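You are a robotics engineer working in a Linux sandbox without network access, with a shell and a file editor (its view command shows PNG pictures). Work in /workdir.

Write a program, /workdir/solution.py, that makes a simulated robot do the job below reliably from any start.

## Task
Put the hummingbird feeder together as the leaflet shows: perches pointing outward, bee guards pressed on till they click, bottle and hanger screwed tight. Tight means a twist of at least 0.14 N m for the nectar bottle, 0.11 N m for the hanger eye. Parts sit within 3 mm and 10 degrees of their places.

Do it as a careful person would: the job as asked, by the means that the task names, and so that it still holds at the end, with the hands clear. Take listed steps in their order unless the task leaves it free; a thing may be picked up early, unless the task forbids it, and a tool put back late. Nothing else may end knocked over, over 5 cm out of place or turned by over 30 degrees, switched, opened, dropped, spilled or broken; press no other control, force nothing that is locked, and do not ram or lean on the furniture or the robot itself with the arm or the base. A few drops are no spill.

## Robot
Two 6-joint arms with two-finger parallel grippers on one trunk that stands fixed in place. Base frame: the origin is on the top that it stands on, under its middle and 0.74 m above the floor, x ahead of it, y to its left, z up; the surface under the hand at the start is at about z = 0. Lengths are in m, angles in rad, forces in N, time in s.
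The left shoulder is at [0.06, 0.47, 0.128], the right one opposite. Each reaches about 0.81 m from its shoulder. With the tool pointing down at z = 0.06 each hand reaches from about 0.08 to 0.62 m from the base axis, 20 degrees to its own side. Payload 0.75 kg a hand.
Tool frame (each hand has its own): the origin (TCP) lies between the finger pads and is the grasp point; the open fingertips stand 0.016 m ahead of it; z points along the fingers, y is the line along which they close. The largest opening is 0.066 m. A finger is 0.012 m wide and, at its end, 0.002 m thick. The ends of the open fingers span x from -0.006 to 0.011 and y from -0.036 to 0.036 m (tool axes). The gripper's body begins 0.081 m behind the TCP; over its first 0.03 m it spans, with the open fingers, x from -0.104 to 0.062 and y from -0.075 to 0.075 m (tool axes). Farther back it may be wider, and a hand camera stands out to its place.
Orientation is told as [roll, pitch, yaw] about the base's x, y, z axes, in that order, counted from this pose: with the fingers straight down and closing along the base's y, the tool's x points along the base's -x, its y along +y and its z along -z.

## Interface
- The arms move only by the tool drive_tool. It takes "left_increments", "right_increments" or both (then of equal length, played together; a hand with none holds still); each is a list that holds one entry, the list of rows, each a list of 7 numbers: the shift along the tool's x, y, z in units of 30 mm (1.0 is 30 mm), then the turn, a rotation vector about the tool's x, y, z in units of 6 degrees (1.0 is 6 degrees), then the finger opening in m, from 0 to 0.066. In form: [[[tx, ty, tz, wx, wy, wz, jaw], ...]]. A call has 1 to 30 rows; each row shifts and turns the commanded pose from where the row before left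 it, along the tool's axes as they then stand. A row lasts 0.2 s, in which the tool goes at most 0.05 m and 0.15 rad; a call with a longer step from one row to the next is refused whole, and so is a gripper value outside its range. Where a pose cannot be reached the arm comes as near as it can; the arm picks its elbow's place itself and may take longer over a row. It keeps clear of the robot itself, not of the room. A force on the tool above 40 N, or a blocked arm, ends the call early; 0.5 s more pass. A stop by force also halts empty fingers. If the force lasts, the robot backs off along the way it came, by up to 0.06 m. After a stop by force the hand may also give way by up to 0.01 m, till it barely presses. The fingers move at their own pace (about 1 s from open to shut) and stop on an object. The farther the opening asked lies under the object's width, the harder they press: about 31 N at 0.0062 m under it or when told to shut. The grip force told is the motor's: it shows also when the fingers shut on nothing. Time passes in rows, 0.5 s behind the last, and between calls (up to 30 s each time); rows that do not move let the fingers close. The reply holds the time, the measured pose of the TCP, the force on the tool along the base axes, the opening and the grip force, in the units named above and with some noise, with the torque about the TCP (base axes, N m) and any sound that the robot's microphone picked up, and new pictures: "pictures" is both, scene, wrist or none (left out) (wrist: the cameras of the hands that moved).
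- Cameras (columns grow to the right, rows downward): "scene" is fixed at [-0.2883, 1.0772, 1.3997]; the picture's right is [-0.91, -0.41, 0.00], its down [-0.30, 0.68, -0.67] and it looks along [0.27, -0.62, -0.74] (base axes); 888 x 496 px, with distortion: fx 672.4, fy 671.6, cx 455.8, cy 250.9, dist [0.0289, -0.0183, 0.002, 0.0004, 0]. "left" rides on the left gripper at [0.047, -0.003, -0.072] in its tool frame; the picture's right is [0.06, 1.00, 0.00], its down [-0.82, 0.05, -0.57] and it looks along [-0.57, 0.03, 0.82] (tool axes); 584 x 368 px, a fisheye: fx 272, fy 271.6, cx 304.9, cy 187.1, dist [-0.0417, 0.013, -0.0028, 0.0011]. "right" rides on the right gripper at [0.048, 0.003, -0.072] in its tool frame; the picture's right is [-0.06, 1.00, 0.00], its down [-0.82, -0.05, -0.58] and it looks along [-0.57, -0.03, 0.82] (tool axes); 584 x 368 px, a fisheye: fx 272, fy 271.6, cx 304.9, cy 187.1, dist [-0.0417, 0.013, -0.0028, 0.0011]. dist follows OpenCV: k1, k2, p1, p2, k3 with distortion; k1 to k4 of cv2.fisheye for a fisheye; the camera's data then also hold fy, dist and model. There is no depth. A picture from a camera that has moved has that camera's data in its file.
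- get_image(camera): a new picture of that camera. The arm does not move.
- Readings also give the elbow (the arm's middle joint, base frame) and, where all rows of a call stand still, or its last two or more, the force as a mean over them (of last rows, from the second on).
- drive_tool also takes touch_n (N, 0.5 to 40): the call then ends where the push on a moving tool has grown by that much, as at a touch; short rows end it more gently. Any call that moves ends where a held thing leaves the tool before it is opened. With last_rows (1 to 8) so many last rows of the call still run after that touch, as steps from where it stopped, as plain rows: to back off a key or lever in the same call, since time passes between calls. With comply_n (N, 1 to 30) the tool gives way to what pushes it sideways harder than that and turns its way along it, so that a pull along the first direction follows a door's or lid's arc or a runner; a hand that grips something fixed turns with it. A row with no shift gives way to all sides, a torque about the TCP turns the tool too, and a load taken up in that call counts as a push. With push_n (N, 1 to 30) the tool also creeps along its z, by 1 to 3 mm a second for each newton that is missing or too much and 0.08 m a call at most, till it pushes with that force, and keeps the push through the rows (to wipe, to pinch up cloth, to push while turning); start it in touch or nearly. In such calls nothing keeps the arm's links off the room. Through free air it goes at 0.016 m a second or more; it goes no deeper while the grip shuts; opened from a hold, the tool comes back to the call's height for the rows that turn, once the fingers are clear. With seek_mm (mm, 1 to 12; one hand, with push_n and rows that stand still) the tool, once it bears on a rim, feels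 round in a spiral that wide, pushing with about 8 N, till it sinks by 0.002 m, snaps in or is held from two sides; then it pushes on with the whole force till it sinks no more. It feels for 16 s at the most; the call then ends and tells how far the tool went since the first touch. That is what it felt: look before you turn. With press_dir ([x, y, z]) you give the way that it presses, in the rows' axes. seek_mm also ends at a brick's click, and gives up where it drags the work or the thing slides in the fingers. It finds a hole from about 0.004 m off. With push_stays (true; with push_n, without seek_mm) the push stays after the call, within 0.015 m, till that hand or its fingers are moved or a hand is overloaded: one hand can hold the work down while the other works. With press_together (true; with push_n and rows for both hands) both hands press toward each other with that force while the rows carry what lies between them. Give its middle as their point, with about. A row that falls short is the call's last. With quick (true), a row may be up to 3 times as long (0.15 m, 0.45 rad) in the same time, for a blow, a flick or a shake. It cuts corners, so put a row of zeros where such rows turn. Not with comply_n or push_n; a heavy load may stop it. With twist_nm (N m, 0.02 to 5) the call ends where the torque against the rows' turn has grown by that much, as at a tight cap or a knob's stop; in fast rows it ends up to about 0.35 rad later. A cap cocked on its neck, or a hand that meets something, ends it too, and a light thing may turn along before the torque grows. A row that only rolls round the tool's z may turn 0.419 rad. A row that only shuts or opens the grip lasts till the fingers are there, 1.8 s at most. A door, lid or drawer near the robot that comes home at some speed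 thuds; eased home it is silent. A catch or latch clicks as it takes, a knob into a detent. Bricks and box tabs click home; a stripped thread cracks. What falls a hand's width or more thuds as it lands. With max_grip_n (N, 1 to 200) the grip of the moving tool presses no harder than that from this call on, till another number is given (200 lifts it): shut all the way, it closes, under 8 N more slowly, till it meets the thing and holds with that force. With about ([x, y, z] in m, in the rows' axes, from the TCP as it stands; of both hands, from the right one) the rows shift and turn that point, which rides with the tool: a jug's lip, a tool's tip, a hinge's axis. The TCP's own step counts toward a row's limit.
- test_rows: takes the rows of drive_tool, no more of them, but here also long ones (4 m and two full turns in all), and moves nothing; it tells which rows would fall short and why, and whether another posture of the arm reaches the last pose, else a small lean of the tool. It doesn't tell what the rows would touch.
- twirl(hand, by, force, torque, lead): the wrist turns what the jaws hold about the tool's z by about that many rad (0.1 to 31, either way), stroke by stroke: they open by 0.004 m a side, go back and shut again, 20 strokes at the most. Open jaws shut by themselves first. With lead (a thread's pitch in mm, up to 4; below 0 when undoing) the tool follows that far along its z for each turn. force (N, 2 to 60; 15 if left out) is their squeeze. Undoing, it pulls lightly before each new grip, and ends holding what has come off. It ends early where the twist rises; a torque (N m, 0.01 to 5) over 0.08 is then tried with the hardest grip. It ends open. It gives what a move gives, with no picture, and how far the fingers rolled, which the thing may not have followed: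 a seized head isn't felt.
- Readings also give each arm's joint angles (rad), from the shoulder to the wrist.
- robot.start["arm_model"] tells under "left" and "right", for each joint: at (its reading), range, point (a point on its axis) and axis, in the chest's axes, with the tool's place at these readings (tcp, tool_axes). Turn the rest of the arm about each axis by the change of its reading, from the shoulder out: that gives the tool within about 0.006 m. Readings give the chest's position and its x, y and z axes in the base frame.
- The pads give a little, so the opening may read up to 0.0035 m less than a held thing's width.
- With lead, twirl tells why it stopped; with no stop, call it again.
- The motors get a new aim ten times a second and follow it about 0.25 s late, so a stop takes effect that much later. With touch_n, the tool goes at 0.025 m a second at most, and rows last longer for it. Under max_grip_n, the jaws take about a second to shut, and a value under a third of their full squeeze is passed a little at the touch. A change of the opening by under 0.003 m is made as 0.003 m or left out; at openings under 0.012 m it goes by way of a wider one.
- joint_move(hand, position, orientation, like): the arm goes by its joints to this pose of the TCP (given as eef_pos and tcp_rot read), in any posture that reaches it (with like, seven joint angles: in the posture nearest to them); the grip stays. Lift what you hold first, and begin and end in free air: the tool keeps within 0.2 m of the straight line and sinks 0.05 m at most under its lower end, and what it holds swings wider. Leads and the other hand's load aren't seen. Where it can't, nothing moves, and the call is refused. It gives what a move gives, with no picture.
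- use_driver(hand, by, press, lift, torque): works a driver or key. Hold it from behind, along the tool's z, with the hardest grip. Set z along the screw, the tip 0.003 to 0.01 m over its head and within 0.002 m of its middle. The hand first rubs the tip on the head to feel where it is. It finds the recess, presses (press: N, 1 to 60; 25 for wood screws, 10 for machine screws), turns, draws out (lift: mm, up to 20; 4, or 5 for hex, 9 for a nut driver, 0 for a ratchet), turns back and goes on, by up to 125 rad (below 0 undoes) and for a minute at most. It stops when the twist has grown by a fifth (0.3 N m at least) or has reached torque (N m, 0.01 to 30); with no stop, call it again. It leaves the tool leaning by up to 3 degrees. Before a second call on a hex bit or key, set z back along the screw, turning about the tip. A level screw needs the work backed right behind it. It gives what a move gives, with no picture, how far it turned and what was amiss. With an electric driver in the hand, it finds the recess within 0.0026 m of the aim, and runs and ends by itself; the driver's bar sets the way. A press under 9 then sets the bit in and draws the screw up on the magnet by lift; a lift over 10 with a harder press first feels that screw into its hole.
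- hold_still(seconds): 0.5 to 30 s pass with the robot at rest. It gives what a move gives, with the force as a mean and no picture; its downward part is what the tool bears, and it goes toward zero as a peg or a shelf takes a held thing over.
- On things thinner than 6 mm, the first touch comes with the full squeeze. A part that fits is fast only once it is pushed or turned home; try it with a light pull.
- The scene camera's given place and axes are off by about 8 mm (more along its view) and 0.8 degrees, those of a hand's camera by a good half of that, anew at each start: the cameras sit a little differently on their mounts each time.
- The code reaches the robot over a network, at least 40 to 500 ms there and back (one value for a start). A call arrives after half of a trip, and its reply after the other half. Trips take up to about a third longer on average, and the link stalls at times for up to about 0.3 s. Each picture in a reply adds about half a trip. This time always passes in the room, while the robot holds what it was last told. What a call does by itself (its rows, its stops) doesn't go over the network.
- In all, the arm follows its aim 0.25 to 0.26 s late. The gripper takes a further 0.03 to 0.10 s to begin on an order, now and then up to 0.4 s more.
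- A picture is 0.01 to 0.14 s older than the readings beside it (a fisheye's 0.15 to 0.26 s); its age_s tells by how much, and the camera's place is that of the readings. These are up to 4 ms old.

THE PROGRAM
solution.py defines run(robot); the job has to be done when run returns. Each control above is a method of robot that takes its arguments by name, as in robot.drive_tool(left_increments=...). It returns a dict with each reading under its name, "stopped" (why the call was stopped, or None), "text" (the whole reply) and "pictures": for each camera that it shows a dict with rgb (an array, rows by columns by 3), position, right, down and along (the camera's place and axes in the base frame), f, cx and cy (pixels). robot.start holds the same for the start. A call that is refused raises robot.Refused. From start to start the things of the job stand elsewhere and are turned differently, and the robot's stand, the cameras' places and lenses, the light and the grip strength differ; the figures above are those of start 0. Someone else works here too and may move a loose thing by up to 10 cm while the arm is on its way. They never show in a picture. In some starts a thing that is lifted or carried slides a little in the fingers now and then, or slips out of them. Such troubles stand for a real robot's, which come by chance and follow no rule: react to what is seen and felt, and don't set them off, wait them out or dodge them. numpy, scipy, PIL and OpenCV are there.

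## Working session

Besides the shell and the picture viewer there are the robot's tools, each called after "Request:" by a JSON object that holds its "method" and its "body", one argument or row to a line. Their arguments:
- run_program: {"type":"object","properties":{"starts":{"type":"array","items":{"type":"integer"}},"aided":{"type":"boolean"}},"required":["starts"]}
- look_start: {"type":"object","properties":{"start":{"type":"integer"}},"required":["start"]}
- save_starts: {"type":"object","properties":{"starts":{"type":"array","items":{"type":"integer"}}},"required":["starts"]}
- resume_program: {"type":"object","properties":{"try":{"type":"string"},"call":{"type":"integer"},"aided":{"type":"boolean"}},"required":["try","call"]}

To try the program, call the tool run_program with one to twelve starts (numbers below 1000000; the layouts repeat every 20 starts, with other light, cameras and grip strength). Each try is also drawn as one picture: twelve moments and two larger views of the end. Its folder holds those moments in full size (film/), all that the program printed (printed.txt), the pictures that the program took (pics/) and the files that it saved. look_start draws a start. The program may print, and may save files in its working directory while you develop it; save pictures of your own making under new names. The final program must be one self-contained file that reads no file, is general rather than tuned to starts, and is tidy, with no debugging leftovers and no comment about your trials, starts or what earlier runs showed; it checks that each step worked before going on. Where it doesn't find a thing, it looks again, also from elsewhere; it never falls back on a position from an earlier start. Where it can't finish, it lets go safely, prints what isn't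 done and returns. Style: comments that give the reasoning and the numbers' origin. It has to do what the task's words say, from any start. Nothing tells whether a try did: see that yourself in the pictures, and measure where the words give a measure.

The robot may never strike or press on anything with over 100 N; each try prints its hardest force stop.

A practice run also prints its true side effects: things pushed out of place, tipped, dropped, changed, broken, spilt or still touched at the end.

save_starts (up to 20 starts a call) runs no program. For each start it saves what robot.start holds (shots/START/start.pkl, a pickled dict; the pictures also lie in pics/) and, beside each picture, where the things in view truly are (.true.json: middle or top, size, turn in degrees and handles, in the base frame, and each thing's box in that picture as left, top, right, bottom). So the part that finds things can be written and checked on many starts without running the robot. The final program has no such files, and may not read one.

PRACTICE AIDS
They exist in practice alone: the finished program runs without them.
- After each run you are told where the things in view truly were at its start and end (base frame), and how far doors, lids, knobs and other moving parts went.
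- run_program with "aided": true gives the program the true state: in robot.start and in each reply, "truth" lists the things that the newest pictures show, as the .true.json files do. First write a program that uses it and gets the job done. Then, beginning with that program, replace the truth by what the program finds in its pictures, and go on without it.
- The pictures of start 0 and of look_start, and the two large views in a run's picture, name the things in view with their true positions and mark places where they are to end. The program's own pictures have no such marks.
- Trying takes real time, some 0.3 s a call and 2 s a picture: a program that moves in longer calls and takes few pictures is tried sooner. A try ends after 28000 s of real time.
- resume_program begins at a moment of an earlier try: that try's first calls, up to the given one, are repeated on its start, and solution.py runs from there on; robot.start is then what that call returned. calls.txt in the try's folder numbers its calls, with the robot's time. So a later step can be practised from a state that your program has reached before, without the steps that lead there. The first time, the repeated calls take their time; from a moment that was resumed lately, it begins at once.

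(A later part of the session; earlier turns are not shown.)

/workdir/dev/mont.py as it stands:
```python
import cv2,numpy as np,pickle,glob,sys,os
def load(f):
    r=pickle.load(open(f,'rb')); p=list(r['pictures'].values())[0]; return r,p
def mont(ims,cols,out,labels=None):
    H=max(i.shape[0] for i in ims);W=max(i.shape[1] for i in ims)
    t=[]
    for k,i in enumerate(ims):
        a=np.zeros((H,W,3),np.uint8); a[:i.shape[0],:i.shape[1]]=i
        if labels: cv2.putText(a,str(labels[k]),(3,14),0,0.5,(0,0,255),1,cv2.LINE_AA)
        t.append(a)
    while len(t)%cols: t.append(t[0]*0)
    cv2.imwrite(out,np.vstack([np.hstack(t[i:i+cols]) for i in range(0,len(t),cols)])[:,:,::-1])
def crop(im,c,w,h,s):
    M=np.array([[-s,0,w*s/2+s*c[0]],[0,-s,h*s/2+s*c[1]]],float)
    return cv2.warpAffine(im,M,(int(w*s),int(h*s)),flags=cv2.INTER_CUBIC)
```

```bash
cd /workdir; head -c 29000 src/90_job.py
```

```text
# ---------------------------------------------------------------------------
# The job.
# ---------------------------------------------------------------------------

KEEP_CLEAR = 0.125      # round the basin's middle: the perches reach to 114 mm
ATTEMPTS = 7            # at each step
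ROLL = 2.8              # the wrist's way to either side in a stroke
BOSS_TOP = 24.3 * MM    # on the moat

# loose and home: the part's height on its base before and after screwing;
# tight: the twist that the task asks for.
Thread = collections.namedtuple("Thread", "grips loose home pitch tight")
THREADS = {BOTTLE: Thread(BY_CAP, 40 * MM, 32 * MM, 3.7 * MM, 0.14),
           EYE: Thread(BY_NUT, BOSS_TOP + 6.6 * MM, BOSS_TOP, 1 * MM, 0.11)}


def on_spokes(radius, height, yaws):
    return np.array([spoke @ shift(radius, 0, height) @ turn("z", yaw * DEG) for spoke in SPOKES for yaw in yaws])


def on_axis(height):
    return np.array([shift(z=height) @ turn("z", yaw * DEG) for yaw in ROUND])


# What each part goes onto and its poses there, in the order of the leaflet.
SEATS = {FLOWER: (BASIN, on_spokes(PORT, 28 * MM, range(0, 360, 20))),
         GUARD: (BASIN, on_spokes(PORT, 33 * MM, ROUND)),
         PERCH: (BASIN, on_spokes(PEG, 4.5 * MM, [0])),
         BOTTLE: (BASIN, on_axis(THREADS[BOTTLE].loose)),
         MOAT: (BOTTLE, on_axis(CAP_TOP)),
         EYE: (MOAT, on_axis(THREADS[EYE].loose))}


def handy(hands):
    """A cost for spots on the table that is low where one of these hands works well."""
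    return lambda points: 20 * np.min([np.maximum(np.abs(norm(points[:, :2] - SHOULDER[hand][:2]) - 0.4) - 0.1, 0)
                                       for hand in hands], 0)


class Assembler(Handler):
    def __init__(self, robot):
        super().__init__(robot)
        self.site = None
        self.surveyed = self.ready = self.inspected = False
        self.running = {kind: [] for kind in THREADS}   # the twists read while a thread ran free

    @property
    def basin(self):
        return self.world.basin

    def next_step(self):
        """The first step of the leaflet that is not done, going by the map."""
        if not self.surveyed:
            return self.start
        if not self.ready or (norm(self.basin.pose[:2, 3] - self.site[:2, 3]) > 0.025 and not self.world.mounted(BOTTLE)):
            return self.set_up_basin
        for kind, add, fasten in ((FLOWER, self.add_flower, None), (GUARD, self.add_guard, self.press_guard),
                                  (PERCH, self.add_perch, None), (BOTTLE, self.add_bottle, self.tighten_bottle),
                                  (MOAT, self.add_moat, None), (EYE, self.add_eye, self.tighten_eye)):
            if fasten and not all(thing.fast for thing in self.world.mounted(kind)):
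                return fasten
            if len(self.world.mounted(kind)) < kind.count:
                return add
        return None if self.inspected else self.inspect

    def undone(self):
        return [f"{kind.count - done} {kind.name}" for kind in SEATS
                for done in [sum(thing.fast or kind not in (GUARD, *THREADS) for thing in self.world.mounted(kind))]
                if done < kind.count]

    def work(self):
        """Do step after step, putting things in order again after each failed attempt."""
        for _ in range(70):
            try:
                if self.attempt:
                    self.recover()
                step = self.next_step()
                if step is None:
                    return
                log("STEP", step.__name__, now(self))  #D
                step()
                self.attempt = 0
                save(self, "s%03d_%s" % (CALLS[0], step.__name__), False)  #D
            except Exception as trouble:
                log("TROUBLE", trouble if isinstance(trouble, Trouble) else traceback.format_exc(), now(self)); print("T%d:" % now(self), repr(trouble)[8:70], end="; "); save(self, "t%03d" % CALLS[0], False)  #D
                self.attempt += 1
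                if self.attempt == ATTEMPTS:
                    raise

    def start(self):
        self.survey()
        if self.basin is None:
            raise Trouble("the basin is not to be found")
        self.surveyed = True

    def empty_hands(self):
        for arm in self.arms:
            if arm.push:
                arm.bear_down(0)
            if arm.held and not arm.gripping:
                self.world.forget(arm.held)
                arm.held = None
            if arm.held:
                self.put_down(arm, self.nearest_rest(arm, arm.held))
            elif arm.reply[arm.hand + "_grip_force"] > 3:
                arm.set_jaw(arm.opening + 0.02)

    def recover(self):
        """Empty the hands, and find what has gone from its place on the map."""
        self.empty_hands()
        if self.surveyed:
            if self.world.lost_at is not None and not self.world.complete():
                self.glance(self.world.lost_at)
            self.review()
            if not self.world.complete():
                self.search(self.world.complete, self.world.lost_at)

    def glance(self, point, distance=0.22, arms=None):
        view = self.look_at(point, distance, arms)
        if view:
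            self.world.update(view)
        return view

    def review(self, both=False):
        """Look the feeder over: where it stands, and what is on its seats."""
        for arm in sorted(self.arms, key=lambda arm: norm(arm.pose[:3, 3] - self.basin.middle)):
            self.basin.range = np.inf
            view = self.glance(self.basin.middle + [0, 0, 0.05 * len(self.world.mounted(BOTTLE))], arms=[arm])
            log("review", arm.hand, view and self.basin.view is view, self.basin.pose[:3, 3] * 1e3, view and snap("review", view))  #D
            if view and self.basin.view is view:
                for kind in SEATS:
                    self.check_seats(view, kind)
                if self.world.complete() and not both:
                    return

    def check_seats(self, view, kind):
        for thing in self.world.mounted(kind):
            if self.world.absent(view, thing) and not self.seated(view, thing):
                log("  off its seat", kind.name)  #D
                self.world.forget(thing)
        base, seats = self.vacant(kind)
        for seat in seats:
            # A part that has gone missing may have fallen right into place.
            spin = heading(seat) - np.arctan2(seat[1, 3], seat[0, 3])
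            if len(self.world.all(kind)) < kind.count and abs(wrap(spin)) <= kind.period / 2 + 1e-6 and any(
                    np.allclose(seat, free) for free in self.vacant(kind)[1]):
                thing = Thing(kind, seat)
                thing.parent = base
                if self.seated(view, thing, 0.7):
                    self.world.things.append(thing)

    def inspect(self):
        self.review(both=True)
        self.inspected = True

    def fetch(self, kind):
        """A loose part of that kind: the one farthest to a side, as it has the least choice."""
        if not self.world.loose(kind) and not self.search(lambda: self.world.loose(kind), self.world.lost_at):
            raise Trouble(f"a {kind.name} is not to be found")
        return max(self.world.loose(kind), key=lambda thing: abs(thing.middle[1]))

    def in_the_way(self, site):
        """The loose things that lie where the feeder or the fingers will be."""
        return [thing for thing in self.world.things if thing.parent is None and thing.kind is not BASIN
                and norm(apply(thing.pose, thing.kind.cloud)[:, :2] - site[:2, 3]).min()
                < (KEEP_CLEAR - 0.02 if thing.kind in (FLOWER, GUARD) else KEEP_CLEAR)]

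    def choose_site(self):
        """A place for the basin where both hands reach all of it from above,
        with its pegs on the diagonals, and little to be cleared away."""
        def cost(site):
            reach = [norm(site[:2, 3] - SHOULDER[hand][:2]) for hand in HANDS]
            blocking = [{BLOCK: 100, BOTTLE: 1.5}.get(thing.kind, 0.5) for thing in self.in_the_way(site)]
            return sum(blocking) + 4000 * (max(reach[0] - 0.505, 0) ** 2 + max(reach[1] - 0.49, 0) ** 2)

        self.site = min((on_table(x, y, np.pi / 4) for x in np.arange(0.21, 0.3, 0.01)
                         for y in np.arange(-0.05, 0.031, 0.01)), key=cost)
        log("site", self.site[:2, 3], [t.kind.name for t in self.in_the_way(self.site)])  #D

    def clear_site(self):
        for _ in self.world.things:
            for thing in [thing for thing in self.in_the_way(self.site) if thing.kind is not BLOCK][:1]:
                side = "left" if thing.kind in (FLOWER, PERCH) else "right"
                self.lay_aside(thing, [thing.kind.rests[thing.rest]], handy([side]))

    def set_up_basin(self):
        basin = self.basin
        self.choose_site()
        self.clear_site()
        if norm(basin.pose[:2, 3] - self.site[:2, 3]) > 0.012 or abs(wrap(heading(basin.pose) - np.pi / 4, np.pi / 2)) > 0.15:
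            self.shift_to(basin, np.array([self.site @ spoke for spoke in SPOKES]))
        if not self.ready:
            # Closer views at the site make the calibration best where it matters.
            self.calibration.places.append(np.r_[basin.pose[:2, 3], heading(basin.pose)])
            for arm in self.arms:
                self.calibrate(arm, 6, (0.16, 0.2, 0.26))
            basin.local, self.ready = on_table(*self.calibration.places[-1]), True
            for thing in self.world.things:
                thing.range = np.inf

    def measure(self, thing, view):
        """Measure the basin or a part on it anew, so that it is known in the
        same picture as what the hand holds. False if too little of it shows."""
        shape, pose = thing.kind.close, thing.pose
        others = self.world.before(view, apply(pose, shape.middle), shape.radius, thing)
        if len(shape.mesh.outline(view.picture, inv(view.camera) @ pose, view.covers(others))["pixels"]) < 70:
            return False
        middle = frame(p=apply(pose, shape.middle))
        upright = middle @ turn("z", heading(pose)) @ frame(p=-shape.middle)
        first = thing.levelled if thing is self.basin else upright
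        spread = np.r_[4 * MM, 4 * MM, 3 * MM, 0.01, 0.01, {BASIN: 0.04, EYE: 0.2}.get(thing.kind, 0.001)]
        fits = []
        for guess in [first, pose] + [frame(p=sign * 4 * MM * axis) @ first for axis in np.eye(3) for sign in (1, -1)]:
            fits.append(view.fit(shape, guess, spread, others, reaches=(10, 7, 5, 3, 2, 2)))
            if fits[-1].share > 0.78:
                break
        if thing is self.basin and max(fit.share for fit in fits) < 0.65:
            fits += self.world.seek_basin(view)
        most = max(fit.count for fit in fits)
        fit = max(fits, key=lambda fit: fit.share + fit.inner / 2 - (fit.count < most / 2))
        log("  see", thing.kind.name, "share %.2f %.2f n %d tries %d" % (fit.share, fit.inner, fit.count, len(fits)), "z %.1f" % (fit.place[2, 3] * 1e3), "tilt", (fit.place[2, :2] * 1e3).round(), "d", (apply(fit.place, shape.middle) - middle[:3, 3]).round(4) * 1e3, snap("see", view, [fit]))  #D
        if fit.share < 0.5:
            self.world.forget(thing)
            raise Trouble(f"the {thing.kind.name} is not where it was")
        thing.attach(thing.parent, fit.place)
        if norm((thing.pose - pose)[:2, 3]) > 0.025:
            raise Trouble(f"the {thing.kind.name} has been moved")
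        return True

    def take_for(self, kind, **options):
        """Take a part so that it can be put on a vacant seat. If it lies out of
        that hand's reach or on a wrong side, it is first laid elsewhere."""
        def plan():
            return self.plan(thing, base.pose @ seats, **options)

        thing, (base, seats) = self.fetch(kind), self.vacant(kind)
        for _ in range(3):
            move = plan()
            if move and move.cost < 10:
                break
            points = (base.pose @ seats)[:, :2, 3]
            hand = min(HANDS, key=lambda hand: norm(points - SHOULDER[hand][:2]).min() + 0.02 * (hand == "left"))
            self.lay_aside(thing, sorted(kind.rests, key=lambda rest: -rest[2, 2] * (kind is not BOTTLE)), handy([hand]))
        move = self.take(thing, plan)
        return move.arm, base, seats[move.goal]

    def line_up(self, arm, base, seat, entry, aside=0.0):
        """Bring the held part over its seat, just clear of what it goes onto,
        and return the tool's pose with the part home. The first look is taken
        that far aside, so that the part does not hide the seat."""
        thing = arm.held

        def home():
            return base.pose @ seat @ inv(thing.local)

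        view = self.travel(arm, shift(z=entry + 16 * MM) @ home() @ shift(-aside), look=True)
        for attempt in range(6):
            self.check_held(arm, view)
            if not (attempt and aside):
                self.measure(base, view)
            off = (inv(base.pose @ seat) @ thing.pose)[:3, 3]
            log("  line up", off * 1e3)  #D
            if attempt and norm(off[:2]) < (0.35 + 0.1 * attempt) * MM:
                break
            arm.follow(arm.line(shift(z=entry + 11 * MM) @ home(), 0.01))
            arm.settle(shift(z=entry + 3 * MM) @ home(), thing.local[:3, 3], 0.4 * MM)
            view = arm.follow([], look=True)
        return home()

    def lower_onto(self, arm, base, seat, entry, short=0.0, grope=0.7 * MM, aside=0.0):
        """Slide the held part down to its seat, or to that much above it.
        Where it stands on the rim instead, places that far round are tried."""
        for attempt in range(7):
            tried = shift(*(grope * (attempt > 1) * turn("z", 2.4 * attempt)[:3, 0])) @ seat
            home = self.line_up(arm, base, tried, entry, aside)
            for height in sorted({max(entry - 6 * MM, short - 2 * MM), short - 2 * MM}, reverse=True):
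                arm.follow(arm.line(shift(z=height) @ home, 2 * MM), rest=3)
                above = arm.pose[2, 3] - home[2, 3]
                log("  down", (arm.pose[:3, 3] - home[:3, 3]) * 1e3, arm.reply[arm.hand + "_wrist_force"])  #D
                if above > max(height, short) + 3.2 * MM:
                    break
            else:
                return
            log("  BLOCKED")  #D
            arm.follow(arm.line(shift(z=entry + 14 * MM) @ home, 4 * MM))
        raise Trouble(f"the {arm.held.kind.name} does not go on")

    def press_home(self, arm):
        """Bear down ever harder, short of the 40 N that stop the arm, till it snaps."""
        for push in (6, 11, 16, 21, 25, 29, 33):
            arm.bear_down(push)
            log("  press", push, (arm.pose[:3, 3] - arm.target[:3, 3]) * 1e3, arm.reply[arm.hand + "_wrist_force"])  #D
            snapped = "snap" in arm.reply["text"] or "click" in arm.reply["text"]
            if snapped:
                break
        arm.bear_down(0)
        return snapped

    def seated(self, view, thing, share=0.5):
        """Whether a picture shows a part on the seat where the map has it."""
        kind = thing.kind
        others = self.world.before(view, thing.middle, kind.radius, thing)
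        fit = view.fit(kind.close, thing.pose, np.r_[2 * MM, 2 * MM, 3 * MM, 0.1, 0.1, 0.2], others)
        off = inv(thing.pose) @ fit.place
        miss = apply(off, kind.close.middle) - kind.close.middle
        log("  seated", kind.name, "share %.2f %.2f n %d" % (fit.share, fit.inner, fit.count), miss * 1e3, np.degrees(untwist(off)[3:]).round(1), snap("seated", view, [fit]))  #D
        # A thread may be partly screwed down; a guard stands proud till it is pressed.
        low, high = {GUARD: (-3, 6), BOTTLE: (-11, 3), EYE: (-10, 3), MOAT: (-4, 4)}.get(kind, (-3, 3))
        return (fit.share > share and fit.count > 8 and norm(miss[:2]) < 3 * MM
                and low * MM < miss[2] < high * MM and off[2, 2] > np.cos(12 * DEG))

    def leave(self, arm, base, seat, rise=HOVER):
        """Let go of a part, and check that it sits on its seat."""
        thing = arm.held
        view = self.let_go(arm, base, rise)
        thing.local = seat @ turn("z", heading(inv(seat) @ thing.local) * (thing.kind is not PERCH))
        self.measure(self.basin, view)
        if not self.seated(view, thing):
            self.world.forget(thing)
            raise Trouble(f"the {thing.kind.name} is not on its seat")

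    def vacant(self, kind):
        """What a part of that kind goes onto, and the seats there that have none yet."""
        base_kind, seats = SEATS[kind]
        bases = [self.basin] if base_kind is BASIN else self.world.mounted(base_kind)
        taken = [thing.local[:3, 3] for thing in self.world.mounted(kind)]
        return (bases[0] if bases else None,
                np.array([seat for seat in seats if bases and all(norm(seat[:3, 3] - point) > 0.02 for point in taken)]))

    def add_flower(self):
        arm, base, seat = self.take_for(FLOWER)
        self.lower_onto(arm, base, seat, PORT_TOP - seat[2, 3])
        self.leave(arm, base, seat)

    def add_guard(self):
        arm, base, seat = self.take_for(GUARD)
        self.lower_onto(arm, base, seat, PORT_TOP - seat[2, 3], short=1.5 * MM)
        arm.held.fast = self.press_home(arm)
        self.leave(arm, base, seat)

    def press_guard(self):
        """Press a guard that has not been heard to click with the shut fingertips."""
        guard = next(thing for thing in self.world.mounted(GUARD) if not thing.fast)
        tools, options = guard.pose @ ON_TOP.tool, []
        for arm in self.arms:
            q, cost = self.effort(arm, tools, HOVER)
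            options += [(cost[k] + self.whim(len(q))[k], arm, tools[k]) for k in np.nonzero(np.isfinite(cost))[0]
                        if self.world.clearance(arm, arm_balls(arm.hand, q[k], finger_balls(8 * MM)), [guard], alone=True) > 0]
        if not options:
            raise Trouble("no way to press a bee guard")
        _, arm, tool = min(options, key=lambda option: option[0])
        tool = inv(guard.pose) @ tool
        self.park(self.other(arm))
        arm.jaw = 0.04
        self.measure(self.basin, self.travel(arm, shift(z=0.03) @ guard.pose @ tool, look=True))
        arm.set_jaw(5 * MM)
        arm.settle(shift(z=7 * MM) @ guard.pose @ tool)
        arm.follow(arm.line(guard.pose @ tool, 2 * MM), rest=2)
        # One that has borne the whole push and is down on its flower had clicked before.
        guard.fast = self.press_home(arm) or (inv(guard.pose @ tool) @ arm.pose)[2, 3] > -1.5 * MM
        arm.move([0, 0, 0.03])
        if not guard.fast:
            raise Trouble("a bee guard does not click")

    def add_perch(self):
        self.site = self.basin.levelled
        self.clear_site()
        arm, base, seat = self.take_for(PERCH)
        self.lower_onto(arm, base, seat, PEG_TOP - seat[2, 3])
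        self.leave(arm, base, seat)

    def add_bottle(self):
        """Stand the bottle on the start of the collar's thread."""
        # The hand that holds the bottle cannot see the collar, so it looks before.
        view = self.look_at(self.basin.middle, 0.18, self.arms[1:])
        if not (view and self.measure(self.basin, view)):
            raise Trouble("the collar is not to be seen")
        arm, base, seat = self.take_for(BOTTLE)
        self.lower_onto(arm, base, seat, COLLAR_TOP - seat[2, 3], grope=2.8 * MM)
        self.let_go(arm, base)

    def add_moat(self):
        arm, base, seat = self.take_for(MOAT, lift=STUD_TOP - CAP_TOP + 0.02)
        self.lower_onto(arm, base, seat, STUD_TOP - CAP_TOP, aside=0.028)
        self.leave(arm, base, seat, rise=0.03)

    def add_eye(self):
        arm, base, _ = self.take_for(EYE, grips=BY_NUT, lift=0.02)
        eye, seats = arm.held, SEATS[EYE][1]
        seat = seats[self.wound_back(arm, base.pose @ seats @ inv(eye.local))]
        self.lower_onto(arm, base, seat, STUD_TOP - CAP_TOP - seat[2, 3], grope=1.5 * MM)
        # The eye would not stand on the stud by itself, so it is started before it is let go.
        eye.attach(base, eye.pose)
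        arm.held = None
        self.stroke(arm, eye)

    def wound_back(self, arm, tools):
        """Which of the tool poses leaves the wrist the longest way clockwise."""
        roll = SIDE[arm.hand] * inverse(arm.hand, tools)[:, 5]
        if np.isnan(roll).all():
            raise Trouble(f"the {arm.hand} arm cannot reach the top of the feeder")
        return np.argmin(np.where(roll > -ROLL, roll, np.inf))

    def keep_on_axis(self, thing):
        """The feeder creeps along with a part that is screwed onto it."""
        off = (thing.pose - self.basin.pose)[:3, 3] * [1, 1, 0]
        pose, self.basin.local = thing.pose, frame(p=off) @ self.basin.levelled
        thing.attach(thing.parent, pose)

    def regrip(self, arm, thing):
        """Open, go back and take a part that stands on its thread anew."""
        def tool():
            tools = on_table(*thing.pose[:2, 3], heading(thing.pose)) @ shift(z=thing.pose[2, 3]) @ grips.tool
            return tools[self.wound_back(arm, tools)]

        grips = THREADS[thing.kind].grips
        arm.jaw = min(grips.width[0] + 0.028, WIDEST)
        if norm((inv(thing.pose @ grips.tool[0]) @ arm.pose)[:3, 3]) > 0.012:
            self.park(self.other(arm))
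            self.measure(thing, self.travel(arm, shift(z=0.04) @ tool(), look=True))
        path = arm.sweep(arm.goal, inverse(arm.hand, shift(z=10 * MM) @ tool()))
        self.measure(thing, arm.follow(np.r_[path, arm.approach(shift(z=5 * MM) @ tool(), 5 * MM)[2:]], look=True))
        arm.settle(tool(), np.zeros(3), 0.8 * MM, tries=3)
        arm.set_jaw(grips.width[0] - SQUEEZE)
        log("  regrip", arm.opening, arm.reply[arm.hand + "_grip_force"], (inv(arm.pose) @ thing.pose)[:3, 3] * 1e3)  #D
        if not arm.gripping or abs(arm.opening + 1.5 * MM - grips.width[0]) > 4 * MM:
            arm.set_jaw(WIDEST)
            raise Trouble(f"the grip on the {thing.kind.name} failed")

    def stroke(self, arm, thing):
        """Turn the gripped part clockwise as far as the wrist goes or till it is
        home, and let go. Returns the twist that it took over that of running free,
        which leaves out the wrist's own friction."""
        def room():
            return ROLL - SIDE[arm.hand] * arm.goal[5]

        thread, running = THREADS[thing.kind], self.running[thing.kind]
        grasp, rises, reached = inv(arm.pose) @ thing.pose, [], 0.0
        while room() > 0.04 and len(rises) < 12 and reached < 2.2 * thread.tight:
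            # The push holds the basin on the table: it slips at about 0.02 N m per N.
            if arm.push != (18 if rises else 14):
                arm.bear_down(18 if rises else 14, rest=2)
            angle = min(room(), 0.07 if rises else 0.63)
            sunk = min(arm.pose[2, 3] - arm.target[2, 3], 0) - thread.pitch * angle / (4 * np.pi)
            arm.follow(arm.line(shift(z=sunk) @ arm.target @ turn("z", angle)), rest=2)
            felt = arm.reply[arm.hand + "_wrist_torque"][2]
            rise = felt - np.median(running or [felt])
            log("    roll %.2f z %.1f tq %.2f fz %.0f w %.1f" % (arm.goal[5], arm.pose[2, 3] * 1e3, felt, arm.reply[arm.hand + "_wrist_force"][2], arm.opening * 1e3), tr(arm, thing.kind.name), tr(arm, "basin"))  #D
            # A single reading scatters by 0.03 N m, so three are taken together.
            if rise > 0.1 or reached > 0.08 or len(rises) in (1, 2):
                rises.append(rise)
                reached = max(reached, np.mean(rises[-3:]) * (len(rises) > 2))
            else:
                running.append(felt)
                rises = []
        arm.follow([np.r_[arm.goal[:5], arm.q[5]]])
        arm.bear_down(0)
        thing.attach(thing.parent, arm.pose @ grasp)
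        self.keep_on_axis(thing)
        arm.set_jaw(arm.opening + 0.028)
        return reached

    def tighten(self, thing):
        """Screw a part down, stroke by stroke, till it is tight and at home."""
        thread = THREADS[thing.kind]
        arm = min(self.arms, key=lambda arm: norm(thing.pose[:2, 3] - SHOULDER[arm.hand][:2]) + 0.05 * (arm.hand == "left"))
        for _ in range(int(2 * (thread.loose - thread.home) / thread.pitch) + 5):
            self.regrip(arm, thing)
            reached = self.stroke(arm, thing)
            log("  reached %.2f" % reached)  #D
            if reached > 1.5 * thread.tight:
                break
        else:
            raise Trouble(f"the {thing.kind.name} does not come tight")
        view = arm.move([0, 0, 0.03], look=True)
        self.measure(thing, view)
        self.keep_on_axis(thing)
        log("  tight at", thing.local[:3, 3] * 1e3)  #D
        if thing.local[2, 3] > (thread.home + thread.loose) / 2:
            raise Trouble(f"the {thing.kind.name} is stuck on its thread")
        thing.fast, thing.local = True, shift(z=thread.home) @ turn("z", heading(thing.local))

    def tighten_bottle(self):
        self.tighten(self.world.mounted(BOTTLE)[0])

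    def tighten_eye(self):
        self.tighten(self.world.mounted(EYE)[0])

    def withdraw(self):
        """Leave nothing in the hands, and take them away from the work."""
        for self.attempt in range(3):
            try:
                self.empty_hands()
                for arm in self.arms:
                    self.park(arm)
                return
            except Trouble as trouble:
                print("While withdrawing:", trouble)


def run(robot):
    assembler = Assembler(robot)
    try:
        assembler.work()
    except Exception as trouble:
        print("Giving up:", trouble)
    assembler.withdraw()
    undone = assembler.undone()
    print("Not put on or not fast: " + ", ".join(undone) if undone else "The feeder is together.")
```

```bash
cd /workdir; cat dev/log.py dev/ckpt.py dev/lib.py dev/sm.py dev/why.py dev/lineup.py dev/sub.py; ls runs | tail -20; ls shots | head -30; ls runs/019_start22 | head -50
```

```text
import pickle, os, time
np.set_printoptions(precision=3, suppress=True, linewidth=220)
LOG = open("log.txt", "a") if os.getcwd() != "/workdir" else None
CALLS = [0]
def log(*a, end="\n"):
    print(*a, end=end, file=LOG, flush=True)
def now(s): return max(a.reply["time_s"] for a in s.arms)
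def extra_text(reply):
    keys = ("time_s", "left_", "right_", "chest", "left joints", "right joints")
    return " | ".join(l for l in reply["text"].split("\n") if not l.startswith(keys))[:400]
def count_call(arm, control):
    CALLS[0] += 1
    t = extra_text(arm.reply)
    if t and "picture" not in t[:12]: log("   text:", now_of(arm), t)
def snap(name, view, fits=()):
    pic = view.picture; M = np.array([[-2, 0, 584 * 2], [0, -2, 368 * 2]], float)
    im = cv2.warpAffine(pic.rgb.clip(0, 255).astype(np.uint8), M, (584 * 2, 368 * 2), flags=cv2.INTER_CUBIC)
    for f in fits:
        if hasattr(f, "line"):
            for p, g in zip(f.line["pixels"] @ M[:, :2].T + M[:, 2], f.good):
                cv2.circle(im, (int(p[0] * 16), int(p[1] * 16)), 11, (0, 255, 0) if g else (0, 80, 255), -1, cv2.LINE_AA, 4)
    SNAPS[0] += 1; LAST[:] = [view]
    os.makedirs("snaps", exist_ok=True)
    if view.picture.rgb is not None: cv2.imwrite(f"snaps/{SNAPS[0]:03d}_{name.replace(' ', '')}.jpg", im[..., ::-1], [1, 88])
    return SNAPS[0]
SNAPS = [0]
def now_of(arm): return arm.reply["time_s"]
LAST = []
def tr(arm, name):
    return " ".join("(%.0f %.0f %.0f %.0f)" % (*np.array(t["centre"]) * 1e3, t["yaw"]) for t in arm.reply.get("truth", []) if name in t["name"])

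import traceback
def save(s, name, say=True):
    T = s.world.things
    state = dict(site=getattr(s, "site", None), errors=s.calibration.errors, seat=s.calibration.seat, places=s.calibration.places, views=s.calibration.views,
                 things=[(t.kind.name, t.parent.hand if isinstance(t.parent, Arm) else (T.index(t.parent) if t.parent in T else None), t.local, t.fast) for t in T], world=(s.world.bare, s.world.paper, s.world.leaflet),
                 arms=[dict(jaw=a.jaw, goal=a.goal, aim=a.aim, anchored=a.anchored, way=a.way, bias=a.bias, push=a.push) for a in s.arms], calls=CALLS[0],
                 flags=dict(surveyed=s.surveyed, ready=s.ready, inspected=s.inspected, attempt=s.attempt + name.startswith("t"), height=s.height), lost=s.world.lost_at,
                 running={k.name: v for k, v in s.running.items()},
                 replies=[{k: v for k, v in a.reply.items() if k != "pictures"} for a in s.arms])
    if LAST:
        v = LAST[0]; state["view"] = dict(hand=v.hand, read=v.read, picture={k: x for k, x in v.picture.__dict__.items() if k != "masks"} | dict(rgb=v.picture.rgb.astype(np.float16)), opening=v.opening)
    pickle.dump(state, open(name + ".pkl", "wb"))
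    log("SAVED", name, now(s))
    if say: print(name, "t=", max(a.reply["time_s"] for a in s.arms), end="; ")
def restore(robot, path):
    D = pickle.load(open(path, "rb"))
    s = Assembler.__new__(Assembler); s.robot = robot; s.site = D["site"]; s.attempt = 0; s.height = 0.075; s.last = np.array([.3, 0, 0])
    c = s.calibration = Calibration.__new__(Calibration); c.errors, c.seat, c.places, c.views = D["errors"], D["seat"], D["places"], D["views"]
    s.arms = [Arm(robot, h, c) for h in HANDS]
    for a, d in zip(s.arms, D["arms"]): a.__dict__.update(d)
    w = s.world = World(s.arms); w.bare, w.paper, w.leaflet = D["world"]
    kinds = {k.name: k for k in KINDS}
    w.things = [Thing(kinds[t[0]], t[2]) for t in D["things"]]
    for t, (n, p, T, *fast) in zip(w.things, D["things"]):
        t.fast = fast[0] if fast else True
        if p in HANDS: t.parent = s.arms[HANDS.index(p)]; t.parent.held = t
        elif p is True: t.parent = w.all(BASIN)[0]
        elif p is not None and p is not False: t.parent = w.things[p]
    if "flags" not in D:
        for t in w.things: t.fast = t.parent is not None
    s.__dict__.update(D.get("flags", dict(surveyed=True, ready=True, inspected=False))); w.lost_at = D.get("lost")
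    s.running = {k: D.get("running", {}).get(k.name, []) for k in THREADS}
    w.basin = (w.all(BASIN) or [None])[0]
    CALLS[0] = D["calls"]
    return s
def offline(path):
    D = pickle.load(open(path, "rb"))
    class R: pass
    r = R(); r.start = {}
    if "replies" in D:
        for h, rep in zip(HANDS, D["replies"]): r.start.update({k: v for k, v in rep.items() if k.startswith(h)})
    else:
        for h, a in zip(HANDS, D["arms"]): r.start.update({h + "_joint angles": np.insert(a["goal"] - D["errors"][h][:6], 2, 0), h + "_opening": a["jaw"], h + "_grip_force": 0})
    s = restore(r, path)
    if "view" in D:
        v = s.view = View.__new__(View); d = D["view"]; v.hand, v.read, v.calibration, v.opening, v.fingers = d["hand"], d["read"], s.calibration, d["opening"], fingers_mesh(d["opening"])
        v.picture = Picture.__new__(Picture); v.picture.__dict__.update(d["picture"], masks={}); v.picture.rgb = v.picture.rgb.astype(np.float32)
    return s
import glob,pickle,sys,os,time
for _f in sorted(glob.glob('/workdir/src/[1-9]*.py')): exec(compile(open(_f).read(),_f,'exec'))
exec(open('/workdir/dev/log.py').read()); exec(open('/workdir/dev/mont.py').read())
np.set_printoptions(precision=2,suppress=True,linewidth=200)
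def draw(pic,items,c=None,w=584,h=368,sc=2):
    c=(292,184) if c is None else c
    M=np.array([[-sc,0,w*sc/2+sc*c[0]],[0,-sc,h*sc/2+sc*c[1]]],float)
    im=cv2.warpAffine(pic.rgb.clip(0,255).astype(np.uint8),M,(int(w*sc),int(h*sc)),flags=cv2.INTER_CUBIC)
    for uv,col in items:
        for p in uv@M[:,:2].T+M[:,2]: cv2.circle(im,(int(p[0]*16),int(p[1]*16)),11,col,-1,cv2.LINE_AA,4)
    return im
def drawfit(pic,f,w=200,h=160,sc=2):
    uv=f.line['pixels']; return draw(pic,[(uv[f.good],(0,255,0)),(uv[~f.good],(0,80,255))],(uv.max(0)+uv.min(0))/2,w,h,sc)
exec(open('/workdir/dev/ckpt.py').read())
import sys,glob,cv2,numpy as np
exec(open('/workdir/dev/mont.py').read())
# sm.py run scale cols crop(x0,y0,x1,y1|-) numbers...
run,sc,cols,cr=sys.argv[1],float(sys.argv[2]),int(sys.argv[3]),sys.argv[4]
ims=[];lab=[]
for n in sys.argv[5:]:
    r=run
    if ':' in n: r,n=n.split(':')
    f=glob.glob(f'/workdir/runs/{r}/snaps/{int(n):03d}_*')[0]; im=cv2.imread(f)[...,::-1]
    if cr!='-': x0,y0,x1,y1=map(int,cr.split(',')); im=im[y0:y1,x0:x1]
    ims.append(cv2.resize(im,None,fx=sc,fy=sc,interpolation=cv2.INTER_AREA if sc<1 else cv2.INTER_CUBIC)); lab.append(r[-6:]+' '+f.split('/')[-1][:-4])
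mont(ims,cols,'/workdir/pics/a.png',lab)
def parts(s,arm,q):
    b=arm.balls(q); P,R=b[:,:3],b[:,3]; w=s.world
    foot=np.interp(P[:,1],CELLS[0,:,1],w.leaflet); o=s.other(arm); ob=arm_balls(o.hand,o.q,finger_balls(o.opening)[::4])
    d=dict(floor=(P[:,2]-R).min(),mast=(gaps(ROBOT[:1],P)-R).min(),feet=(gaps(ROBOT[1:],P)-R).min(),leaf=((foot-P[:,0])*np.sin(LEAFLET_SLOPE)+P[:,2]*np.cos(LEAFLET_SLOPE)-R).min(),other=((norm(P[:,None]-ob[:,:3])-ob[:,3]).min(1)-.01-R).min())
    for t in w.things:
        if t.parent is not arm: d[t.kind.name]=min(d.get(t.kind.name,9),(gaps(t.kind.hull,apply(inv(t.pose),P))-R).min())
    k=min(d,key=d.get); return '%s %.0f'%(k,d[k]*1e3)
def explain(s,arm,end):
    print(arm.hand,'from',arm.goal,parts(s,arm,arm.goal),'to',end,parts(s,arm,end),forward(arm.hand,end)[:3,3])
    for h in (s.height,.17,.25):
        up,down=s.raised(arm,arm.goal,h),s.raised(arm,end,h)[::-1]
        worst=lambda path:min((parts(s,arm,q) for q in path),key=lambda x:float(x.split()[-1]))
        print('  h',h,'up',worst(up),'down',worst(down),'sweep',worst(arm.sweep(up[-1],down[0])))
import re,sys,glob,numpy as np
for d in sorted(glob.glob('runs/%s_*'%sys.argv[1])):
    out=[];cur=None;hand=''
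    for l in open(d+'/log.txt'):
        if l.startswith('STEP'): step=l.split()[1][4:6]
        if l.startswith('hover'): hand='L' if ' left ' in l else 'R'
        m=re.search(r'line up \[(.*)\]',l)
        if m:
            v=np.array(m.group(1).split(),float)
            if cur is None: cur=[]; out.append((step+hand,cur))
            else: cur.append('%.1f'%np.hypot(*v[:2]))
        if l.startswith(('  down','STEP','TROUBLE')): cur=None
        if 'BLOCKED' in l: out[-1][1].append('X')
    print(d[-2:],' '.join('%s:%s'%(a,','.join(b)) for a,b in out)[:760])
def sub(f,*pairs):
    import glob
    p=f if f.startswith('/') else glob.glob('/workdir/src/'+f+'*')[0]; s=open(p).read()
    for a,b in zip(pairs[::2],pairs[1::2]):
        if isinstance(a,tuple):
            i=s.index(a[0]); j=s.index(a[1],i) if a[1] else len(s); s=s[:i]+b+s[j:]
        else:
            assert a in s,(f,a); s=s.replace(a,b)
    open(p,'w').write(s)
011_start1
012_start1
013_start1
014_start1
015_start1
016_start1
017_start1
018_start1
019_start20
019_start21
019_start22
019_start23
019_start24
019_start25
019_start26
019_start27
019_start28
019_start29
020_start21
020_start24
0
1
10
11
12
13
14
15
16
17
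18
19
2
3
4
5
6
7
8
9
calls.txt
film
film.png
log.txt
pics
printed.txt
s051_start.pkl
s100_set_up_basin.pkl
s1038_press_guard.pkl
s1088_press_guard.pkl
s1144_press_guard.pkl
s1219_press_guard.pkl
s1239_press_guard.pkl
s1257_press_guard.pkl
s1280_press_guard.pkl
s1301_press_guard.pkl
s1322_press_guard.pkl
s1375_press_guard.pkl
s137_add_flower.pkl
s1393_press_guard.pkl
s1414_press_guard.pkl
s1427_press_guard.pkl
s1441_set_up_basin.pkl
s1533_press_guard.pkl
s161_add_flower.pkl
s1631_press_guard.pkl
s1728_press_guard.pkl
s187_add_flower.pkl
s213_add_flower.pkl
s262_add_guard.pkl
s298_add_guard.pkl
s350_add_guard.pkl
s395_add_guard.pkl
s603_press_guard.pkl
s654_press_guard.pkl
s705_add_perch.pkl
s730_add_perch.pkl
s795_add_perch.pkl
s893_press_guard.pkl
s907_press_guard.pkl
snaps
solution.py
t1070.pkl
t1090.pkl
t1092.pkl
t1094.pkl
t1185.pkl
t1200.pkl
t1221.pkl
t1241.pkl
```

View /workdir/start0/pics/000_scene.png

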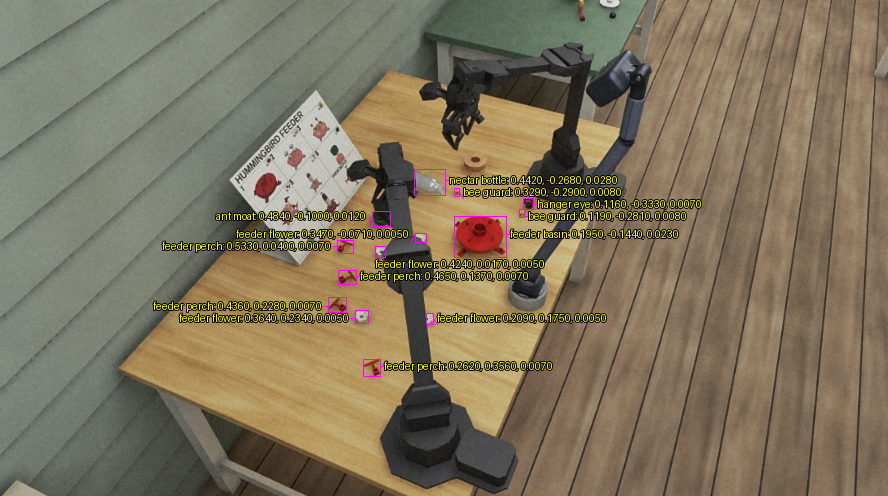

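```bash
cd /workdir; for s in 22 25 24; do echo == $s; grep -E "^(STEP|TROUBLE|site|gone|NEW)" runs/019_start$s/log.txt | cut -c1-90 | awk '{printf "%s; ", $0}' | sed 's/STEP //g; s/TROUBLE/!/g' | cut -c1-2200; echo; done
```

```text
== 22
start 0.0; set_up_basin 224.5; site [ 0.21 -0.01] ['bee guard']; add_flower 396.1; add_flower 482.2; add_flower 537.5; add_flower 596.9; add_guard 657.9; add_guard 767.2; add_guard 843.5; ! the right arm cannot reach there 879.2; add_guard 896.9; add_guard 960.8; add_perch 1056.7; ! the perch does not go on 1385.6; press_guard 1540.3; add_guard 1575.8; ! a bee guard is not to be found 1701.8; press_guard 1720.8; add_perch 1745.2; ! the perch is not on its seat 1810.8; add_perch 1823.8; add_perch 1875.0; add_perch 1933.9; add_bottle 2087.1; ! there is nowhere to put the nectar bottle 2096.6; add_guard 2263.7; ! a bee guard is not to be found 2396.2; press_guard 2416.5; press_guard 2448.8; add_bottle 2472.8; ! there is nowhere to put the nectar bottle 2482.3; add_bottle 2484.9; ! there is nowhere to put the nectar bottle 2487.9; add_guard 2636.2; ! a bee guard is not to be found 2769.8; press_guard 2930.8; add_guard 2966.2; ! a bee guard is not to be found 3089.6; press_guard 3102.5; add_bottle 3133.2; ! there is nowhere to put the nectar bottle 3141.7; add_bottle 3144.3; ! there is nowhere to put the nectar bottle 3146.9; add_bottle 3150.0; ! there is nowhere to put the nectar bottle 3152.7; press_guard 3283.6; add_guard 3318.9; ! a bee guard is not to be found 3483.3; press_guard 3491.3; ! the left arm stopped: stopped in row 3 (left hand): the force on the tool passed i; press_guard 3521.3; add_bottle 3556.1; ! there is nowhere to put the nectar bottle 3565.1; press_guard 3577.3; add_bottle 3604.9; ! there is nowhere to put the nectar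 bottle 3613.6; press_guard 3625.8; add_bottle 3649.5; ! there is nowhere to put the nectar bottle 3658.1; add_bottle 3660.8; ! there is nowhere to put the nectar bottle 3663.2; press_guard 3675.7; add_bottle 3708.1; ! there is nowhere to put the nectar bottle 3717.3; press_guard 3729.3; add_bottle 3759.7; ! there is nowhere to put the nectar bottle 3768.3; add_bottle 3770.9; ! there is nowhere to put the nectar bottle 3773.4; press_guard 3785.4; add_bottle 3813.4; ! there is nowhere to put the nectar bottle 3822.6; press_guard 3834.0; ! the left arm stopped: stopped in row 4 (left hand): the force on the tool passed i; press_guard

== 25
start 0.0; set_up_basin 208.7; site [ 0.22 -0.01] ['perch', 'bee guard']; gone bee guard [ 0.178 -0.119  0.008]; ! the right arm stopped: stopped in row 6 (right hand): the held thing left the tool; set_up_basin 328.2; site [ 0.22 -0.01] []; add_flower 459.8; add_flower 535.3; add_flower 642.7; add_flower 726.9; add_guard 778.1; add_guard 869.9; set_up_basin 1075.5; site [ 0.22 -0.01] []; add_guard 1119.2; gone bee guard [ 0.177 -0.117  0.007]; ! the right arm cannot reach there 1241.9; add_guard 1265.7; add_guard 1345.9; ! the bee guard is not on its seat 1415.6; press_guard 1432.5; press_guard 1461.3; add_perch 1481.2; add_perch 1553.1; add_perch 1607.8; add_perch 1712.0; add_bottle 1807.8; tighten_bottle 1871.3; add_moat 1986.2; add_eye 2063.9; tighten_eye 2207.8; ! the hanger eye is not where it was 2571.6; gone basin [ 0.192 -0.037  0.023]; gone basin [ 0.192 -0.037  0.023]; add_eye 2769.3; gone basin [ 0.192 -0.037  0.023]; gone basin [ 0.192 -0.037  0.023]; gone basin [ 0.192 -0.037  0.023]; ! a hanger eye is not to be found 2941.3; gone basin [ 0.192 -0.037  0.023]; gone basin [ 0.192 -0.037  0.023]; gone basin [ 0.192 -0.037  0.023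]; ! there is no clear way for the left arm 3073.0; ! there is no clear way for the left arm 3073.0; ! there is no clear way for the left arm 3073.0; ! there is no clear way for the left arm 3073.0; ! there is no clear way for the left arm 3073.0; 

== 24
start 0.0; start 17.4; start 36.2; set_up_basin 219.3; site [ 0.21 -0.01] ['flower']; add_flower 398.0; add_flower 473.0; add_flower 534.4; add_flower 615.7; add_guard 692.5; add_guard 776.8; ! the bee guard does not go on 1323.2; ! there is no clear way for the left arm 1531.3; ! there is no clear way for the left arm 1665.2; gone bee guard [ 0.233 -0.167  0.008]; ! there is no clear way for the left arm 1752.4; ! there is no clear way for the left arm 1763.7; ! there is no clear way for the left arm 1886.8; gone bee guard [ 0.231 -0.167  0.007]; ! there is no clear way for the left arm 2038.9; 
```

```bash
cd /workdir; grep -n "" runs/019_start25/log.txt | sed -n '/STEP set_up_basin 208/,/STEP add_flower 459/p' | cut -c1-170 | head -30; echo ...; grep -B28 -A8 "hanger eye is not where" runs/019_start25/log.txt | cut -c1-170
```

```text
24:STEP set_up_basin 208.7
25:site [ 0.22 -0.01] ['perch', 'bee guard']
26:hover perch left cost 0.5 q [ 1.36  0.41  1.56 -0.    1.18  0.21] True 1
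27:  at grip share 0.98 off [ 0.66  -0.831 -0.331] lag [ 0.607 -0.639 -0.737] z -0.3 2
28:  grip 0.0132 15.5
29:  held share 1.00 0.67 n 93 d [-0.751 -0.094  0.288] [ 0.1 -0.4  0.1] 3
30:  held share 1.00 0.72 n 93 d [-0.01  -0.001  0.025] [ 0.   0.  -0.1] 4
31:  put [ 0.869 -2.501 -0.226]
32:  left at True [ 0.17  -2.406  0.324] 5
33:gone bee guard [ 0.178 -0.119  0.008]
34:hover bee guard right cost 0.4 q [ 1.19  0.32  1.67 -0.    1.14 -0.19] True 6
35:  at grip share 0.85 off [0.17  0.728 0.726] lag [ 0.804  0.016 -0.129] z -1.2 7
36:  grip 0.0143 14.8
37:  held share 0.80 0.58 n 33 d [ 0.038  0.023 -1.364] [ 0. -4. -0.] 8
38:  held share 0.93 0.74 n 38 d [ 0.04  -0.167 -0.002] [ 0.1 -0.3 -0.1] 9
39:  put [-0.344 -0.311  0.906]
40:  left at True [ 0.286  0.708 -0.586] 10
41:hover basin right cost 0.1 q [ 0.94  0.58  1.15 -0.    1.41 -0.22] True 11
42:  at grip share 0.93 off [1.454 0.476 1.047] lag [1.4   0.435 0.815] z -0.1 12
43:  grip 0.0385 19.0
44:   text: 310.9 stopped in row 6 (right hand): the held thing left the tool; the commanded pose is now the measured one
45:STOP right stopped in row 6 (right hand): the held thing left the tool; the commanded pose is now the measured one stopped in row 6 (right hand): the held thing left t
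46:TROUBLE the right arm stopped: stopped in row 6 (right hand): the held thing left the tool; the commanded pose is now the measured one 310.9
47:SAVED t090 310.9
48:review right True [357.47  -60.692  -0.072] 13
49:  seated bee guard share 0.00 0.00 n 0 [ 0.  0. -0.] [-0. -0.  0.] 14
50:  seated bee guard share 0.00 0.00 n 0 [ 0. -0.  0.] [ 0.  0. -0.] 15
51:  seated bee guard share 0.00 0.00 n 0 [-0. -0.  0.] [ 0. -0. -0.] 16
52:  seated bee guard share 0.00 0.00 n 0 [-0.  0. -0.] [ 0. -0. -0.] 17
53:review left True [357.838 -60.568   0.453] 18
...
    roll 2.78 z 203.7 tq 0.12 fz 10 w 19.8 (197 -29 209 -85) (197 -29 23 -49)
  reached 0.00
  see hanger eye share 0.79 0.58 n 84 tries 1 z 186.1 tilt [-6.  7.] d [1.9 0.1 0.1] 290
  regrip 0.02 23.2 [-1.404 -2.144 17.607]
    roll 0.23 z 202.4 tq 0.14 fz 15 w 20.0 (195 -29 209 -121) (195 -29 23 -49)
    roll 0.86 z 203.0 tq 0.12 fz 17 w 20.0 (195 -29 209 -157) (195 -29 23 -49)
    roll 1.49 z 203.0 tq 0.10 fz 12 w 20.0 (195 -30 209 167) (195 -29 23 -49)
    roll 2.12 z 202.4 tq 0.15 fz 12 w 20.0 (194 -31 209 131) (195 -30 23 -49)
    roll 2.75 z 202.1 tq 0.09 fz 14 w 20.0 (194 -31 208 95) (194 -31 23 -49)
    roll 2.80 z 202.4 tq 0.12 fz 12 w 20.0 (194 -32 208 93) (194 -32 23 -49)
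  reached 0.00
  see hanger eye share 0.84 0.33 n 97 tries 2 z 185.0 tilt [-23.  -0.] d [2.2 0.3 0.3] 291
  regrip 0.02 23.6 [-3.226 -1.984 14.505]
    roll 0.29 z 199.2 tq 0.06 fz 15 w 20.0 (192 -34 208 57) (192 -34 23 -48)
    roll 0.92 z 199.4 tq 0.11 fz 12 w 20.0 (192 -34 208 21) (192 -34 23 -48)
    roll 1.55 z 199.4 tq 0.12 fz 11 w 20.0 (192 -34 208 -15) (192 -34 23 -48)
    roll 2.18 z 199.4 tq 0.08 fz 14 w 20.0 (191 -35 208 -51) (192 -35 23 -48)
    roll 2.80 z 199.1 tq 0.08 fz 10 w 20.0 (191 -36 208 -86) (191 -35 23 -48)
  reached 0.00
  see hanger eye share 0.77 0.47 n 82 tries 8 z 185.3 tilt [-4.  5.] d [3.2 1.9 1.2] 292
  regrip 0.02 23.7 [-2.221 -0.913 14.455]
    roll 0.27 z 199.8 tq 0.14 fz 18 w 20.0 (191 -36 208 -121) (191 -36 23 -48)
    roll 0.90 z 196.3 tq 0.19 fz 10 w 18.7 (191 -36 208 -130) (191 -36 23 -48)
    roll 1.53 z 191.8 tq 0.31 fz 11 w 17.3 (194 -40 208 -147) (194 -39 23 -58)
    roll 1.60 z 186.1 tq 0.12 fz 16 w 15.0 (196 -41 208 -156) (196 -41 23 -64)
    roll 1.67 z 185.5 tq 0.71 fz 27 w 15.5 (196 -41 208 -156) (196 -41 23 -64)
  reached 0.27
  see hanger eye share 0.15 0.09 n 11 tries 8 z 172.2 tilt [ 0. -1.] d [3.1 5.7 1.1] 293
TROUBLE the hanger eye is not where it was 2571.6
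SAVED t1077 2571.6
review right False [192.15  -36.653   0.   ] 294
review left False [192.15  -36.653   0.   ] 295
search left [ 0.19 -0.04] 7746 16
gone basin [ 0.192 -0.037  0.023]
search left [0.27 0.06] 6773 16
search right [ 0.21 -0.16] 6214 16
search right [ 0.05 -0.16] 5696 16
```

```bash
cd /workdir; python3 dev/sm.py 019_start25 0.42 3 - 291 292 293 294 295 12
```

```text
(no output)
```

View /workdir/pics/a.png

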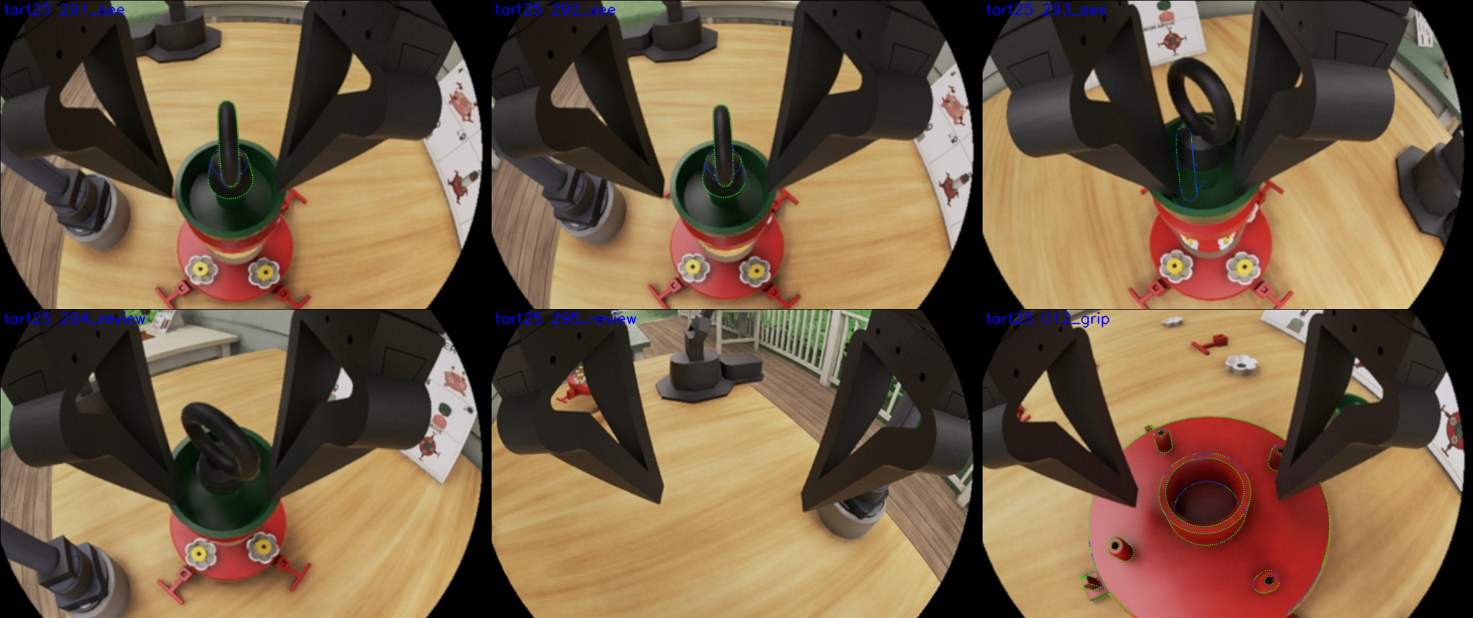

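```bash
cd /workdir
grep -H "text:.*left the tool" runs/01[0-9]*/log.txt | cut -c1-120; grep -h "text:" runs/019*/log.txt | sed 's/.*text: [0-9.]* //; s/[0-9.]\+/N/g' | cut -c1-110 | sort | uniq -c | sort -rn | head -12
for s in 20 21 22 23 24 25 26 28 29; do echo -n "$s: "; grep -h "^  grip" runs/019_start$s/log.txt | awk '{printf "%.0f/%.0f ", $2*1000, $3}' | cut -c1-150; echo; done; ls runs/019_start25/*.pkl | xargs -n1 basename | tr '\n' ' '
```

```text
runs/019_start25/log.txt:   text: 310.9 stopped in row 6 (right hand): the held thing left the tool; the commanded pose 
    605 stops so far: N, the hardest at N N
     25 heard: snap
      3 stops so far: N, the hardest at N N | stopped in row N (left hand): the force on the tool passed its limit at 
      1 stopped in row N (right hand): the held thing left the tool; the commanded pose is now the measured one
20: 
21: 38/32 32/33 32/32 32/33 32/33 14/33 14/33 14/33 14/26 13/33 13/33 13/33 13/34 13/33 54/32 53/32 

22: 14/34 38/32 32/32 32/32 32/33 32/32 14/34 14/32 14/33 14/33 14/33 13/20 13/33 13/33 13/33 13/33 13/33 38/33 

23: 32/33 38/32 32/32 32/33 32/32 32/33 13/33 14/33 14/33 14/33 13/33 13/33 13/34 13/33 

24: 32/33 37/32 32/33 32/32 32/32 32/32 14/33 13/33 

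25: 13/16 14/15 38/19 38/18 32/21 32/21 32/21 32/21 14/14 14/14 38/14 15/17 15/20 15/16 13/15 13/15 13/15 13/20 54/14 53/19 32/24 20/23 

26: 53/30 37/30 32/30 32/31 32/30 32/31 14/31 14/31 14/31 14/31 13/31 13/32 13/31 13/31 13/31 54/30 

28: 54/28 38/28 38/28 32/29 32/28 32/29 32/28 14/29 14/29 14/29 14/29 13/29 13/29 

29: 32/32 13/29 

s048_start.pkl s131_set_up_basin.pkl s164_add_flower.pkl s213_add_flower.pkl s250_add_flower.pkl s271_add_flower.pkl s312_add_guard.pkl s409_add_guard.pkl s427_set_up_basin.pkl s528_add_guard.pkl s582_press_guard.pkl s592_press_guard.pkl s624_add_perch.pkl s647_add_perch.pkl s695_add_perch.pkl s737_add_perch.pkl s762_add_bottle.pkl s817_tighten_bottle.pkl s850_add_moat.pkl s911_add_eye.pkl t090.pkl t1077.pkl t1162.pkl t1191.pkl t483.pkl t562.pkl 
```

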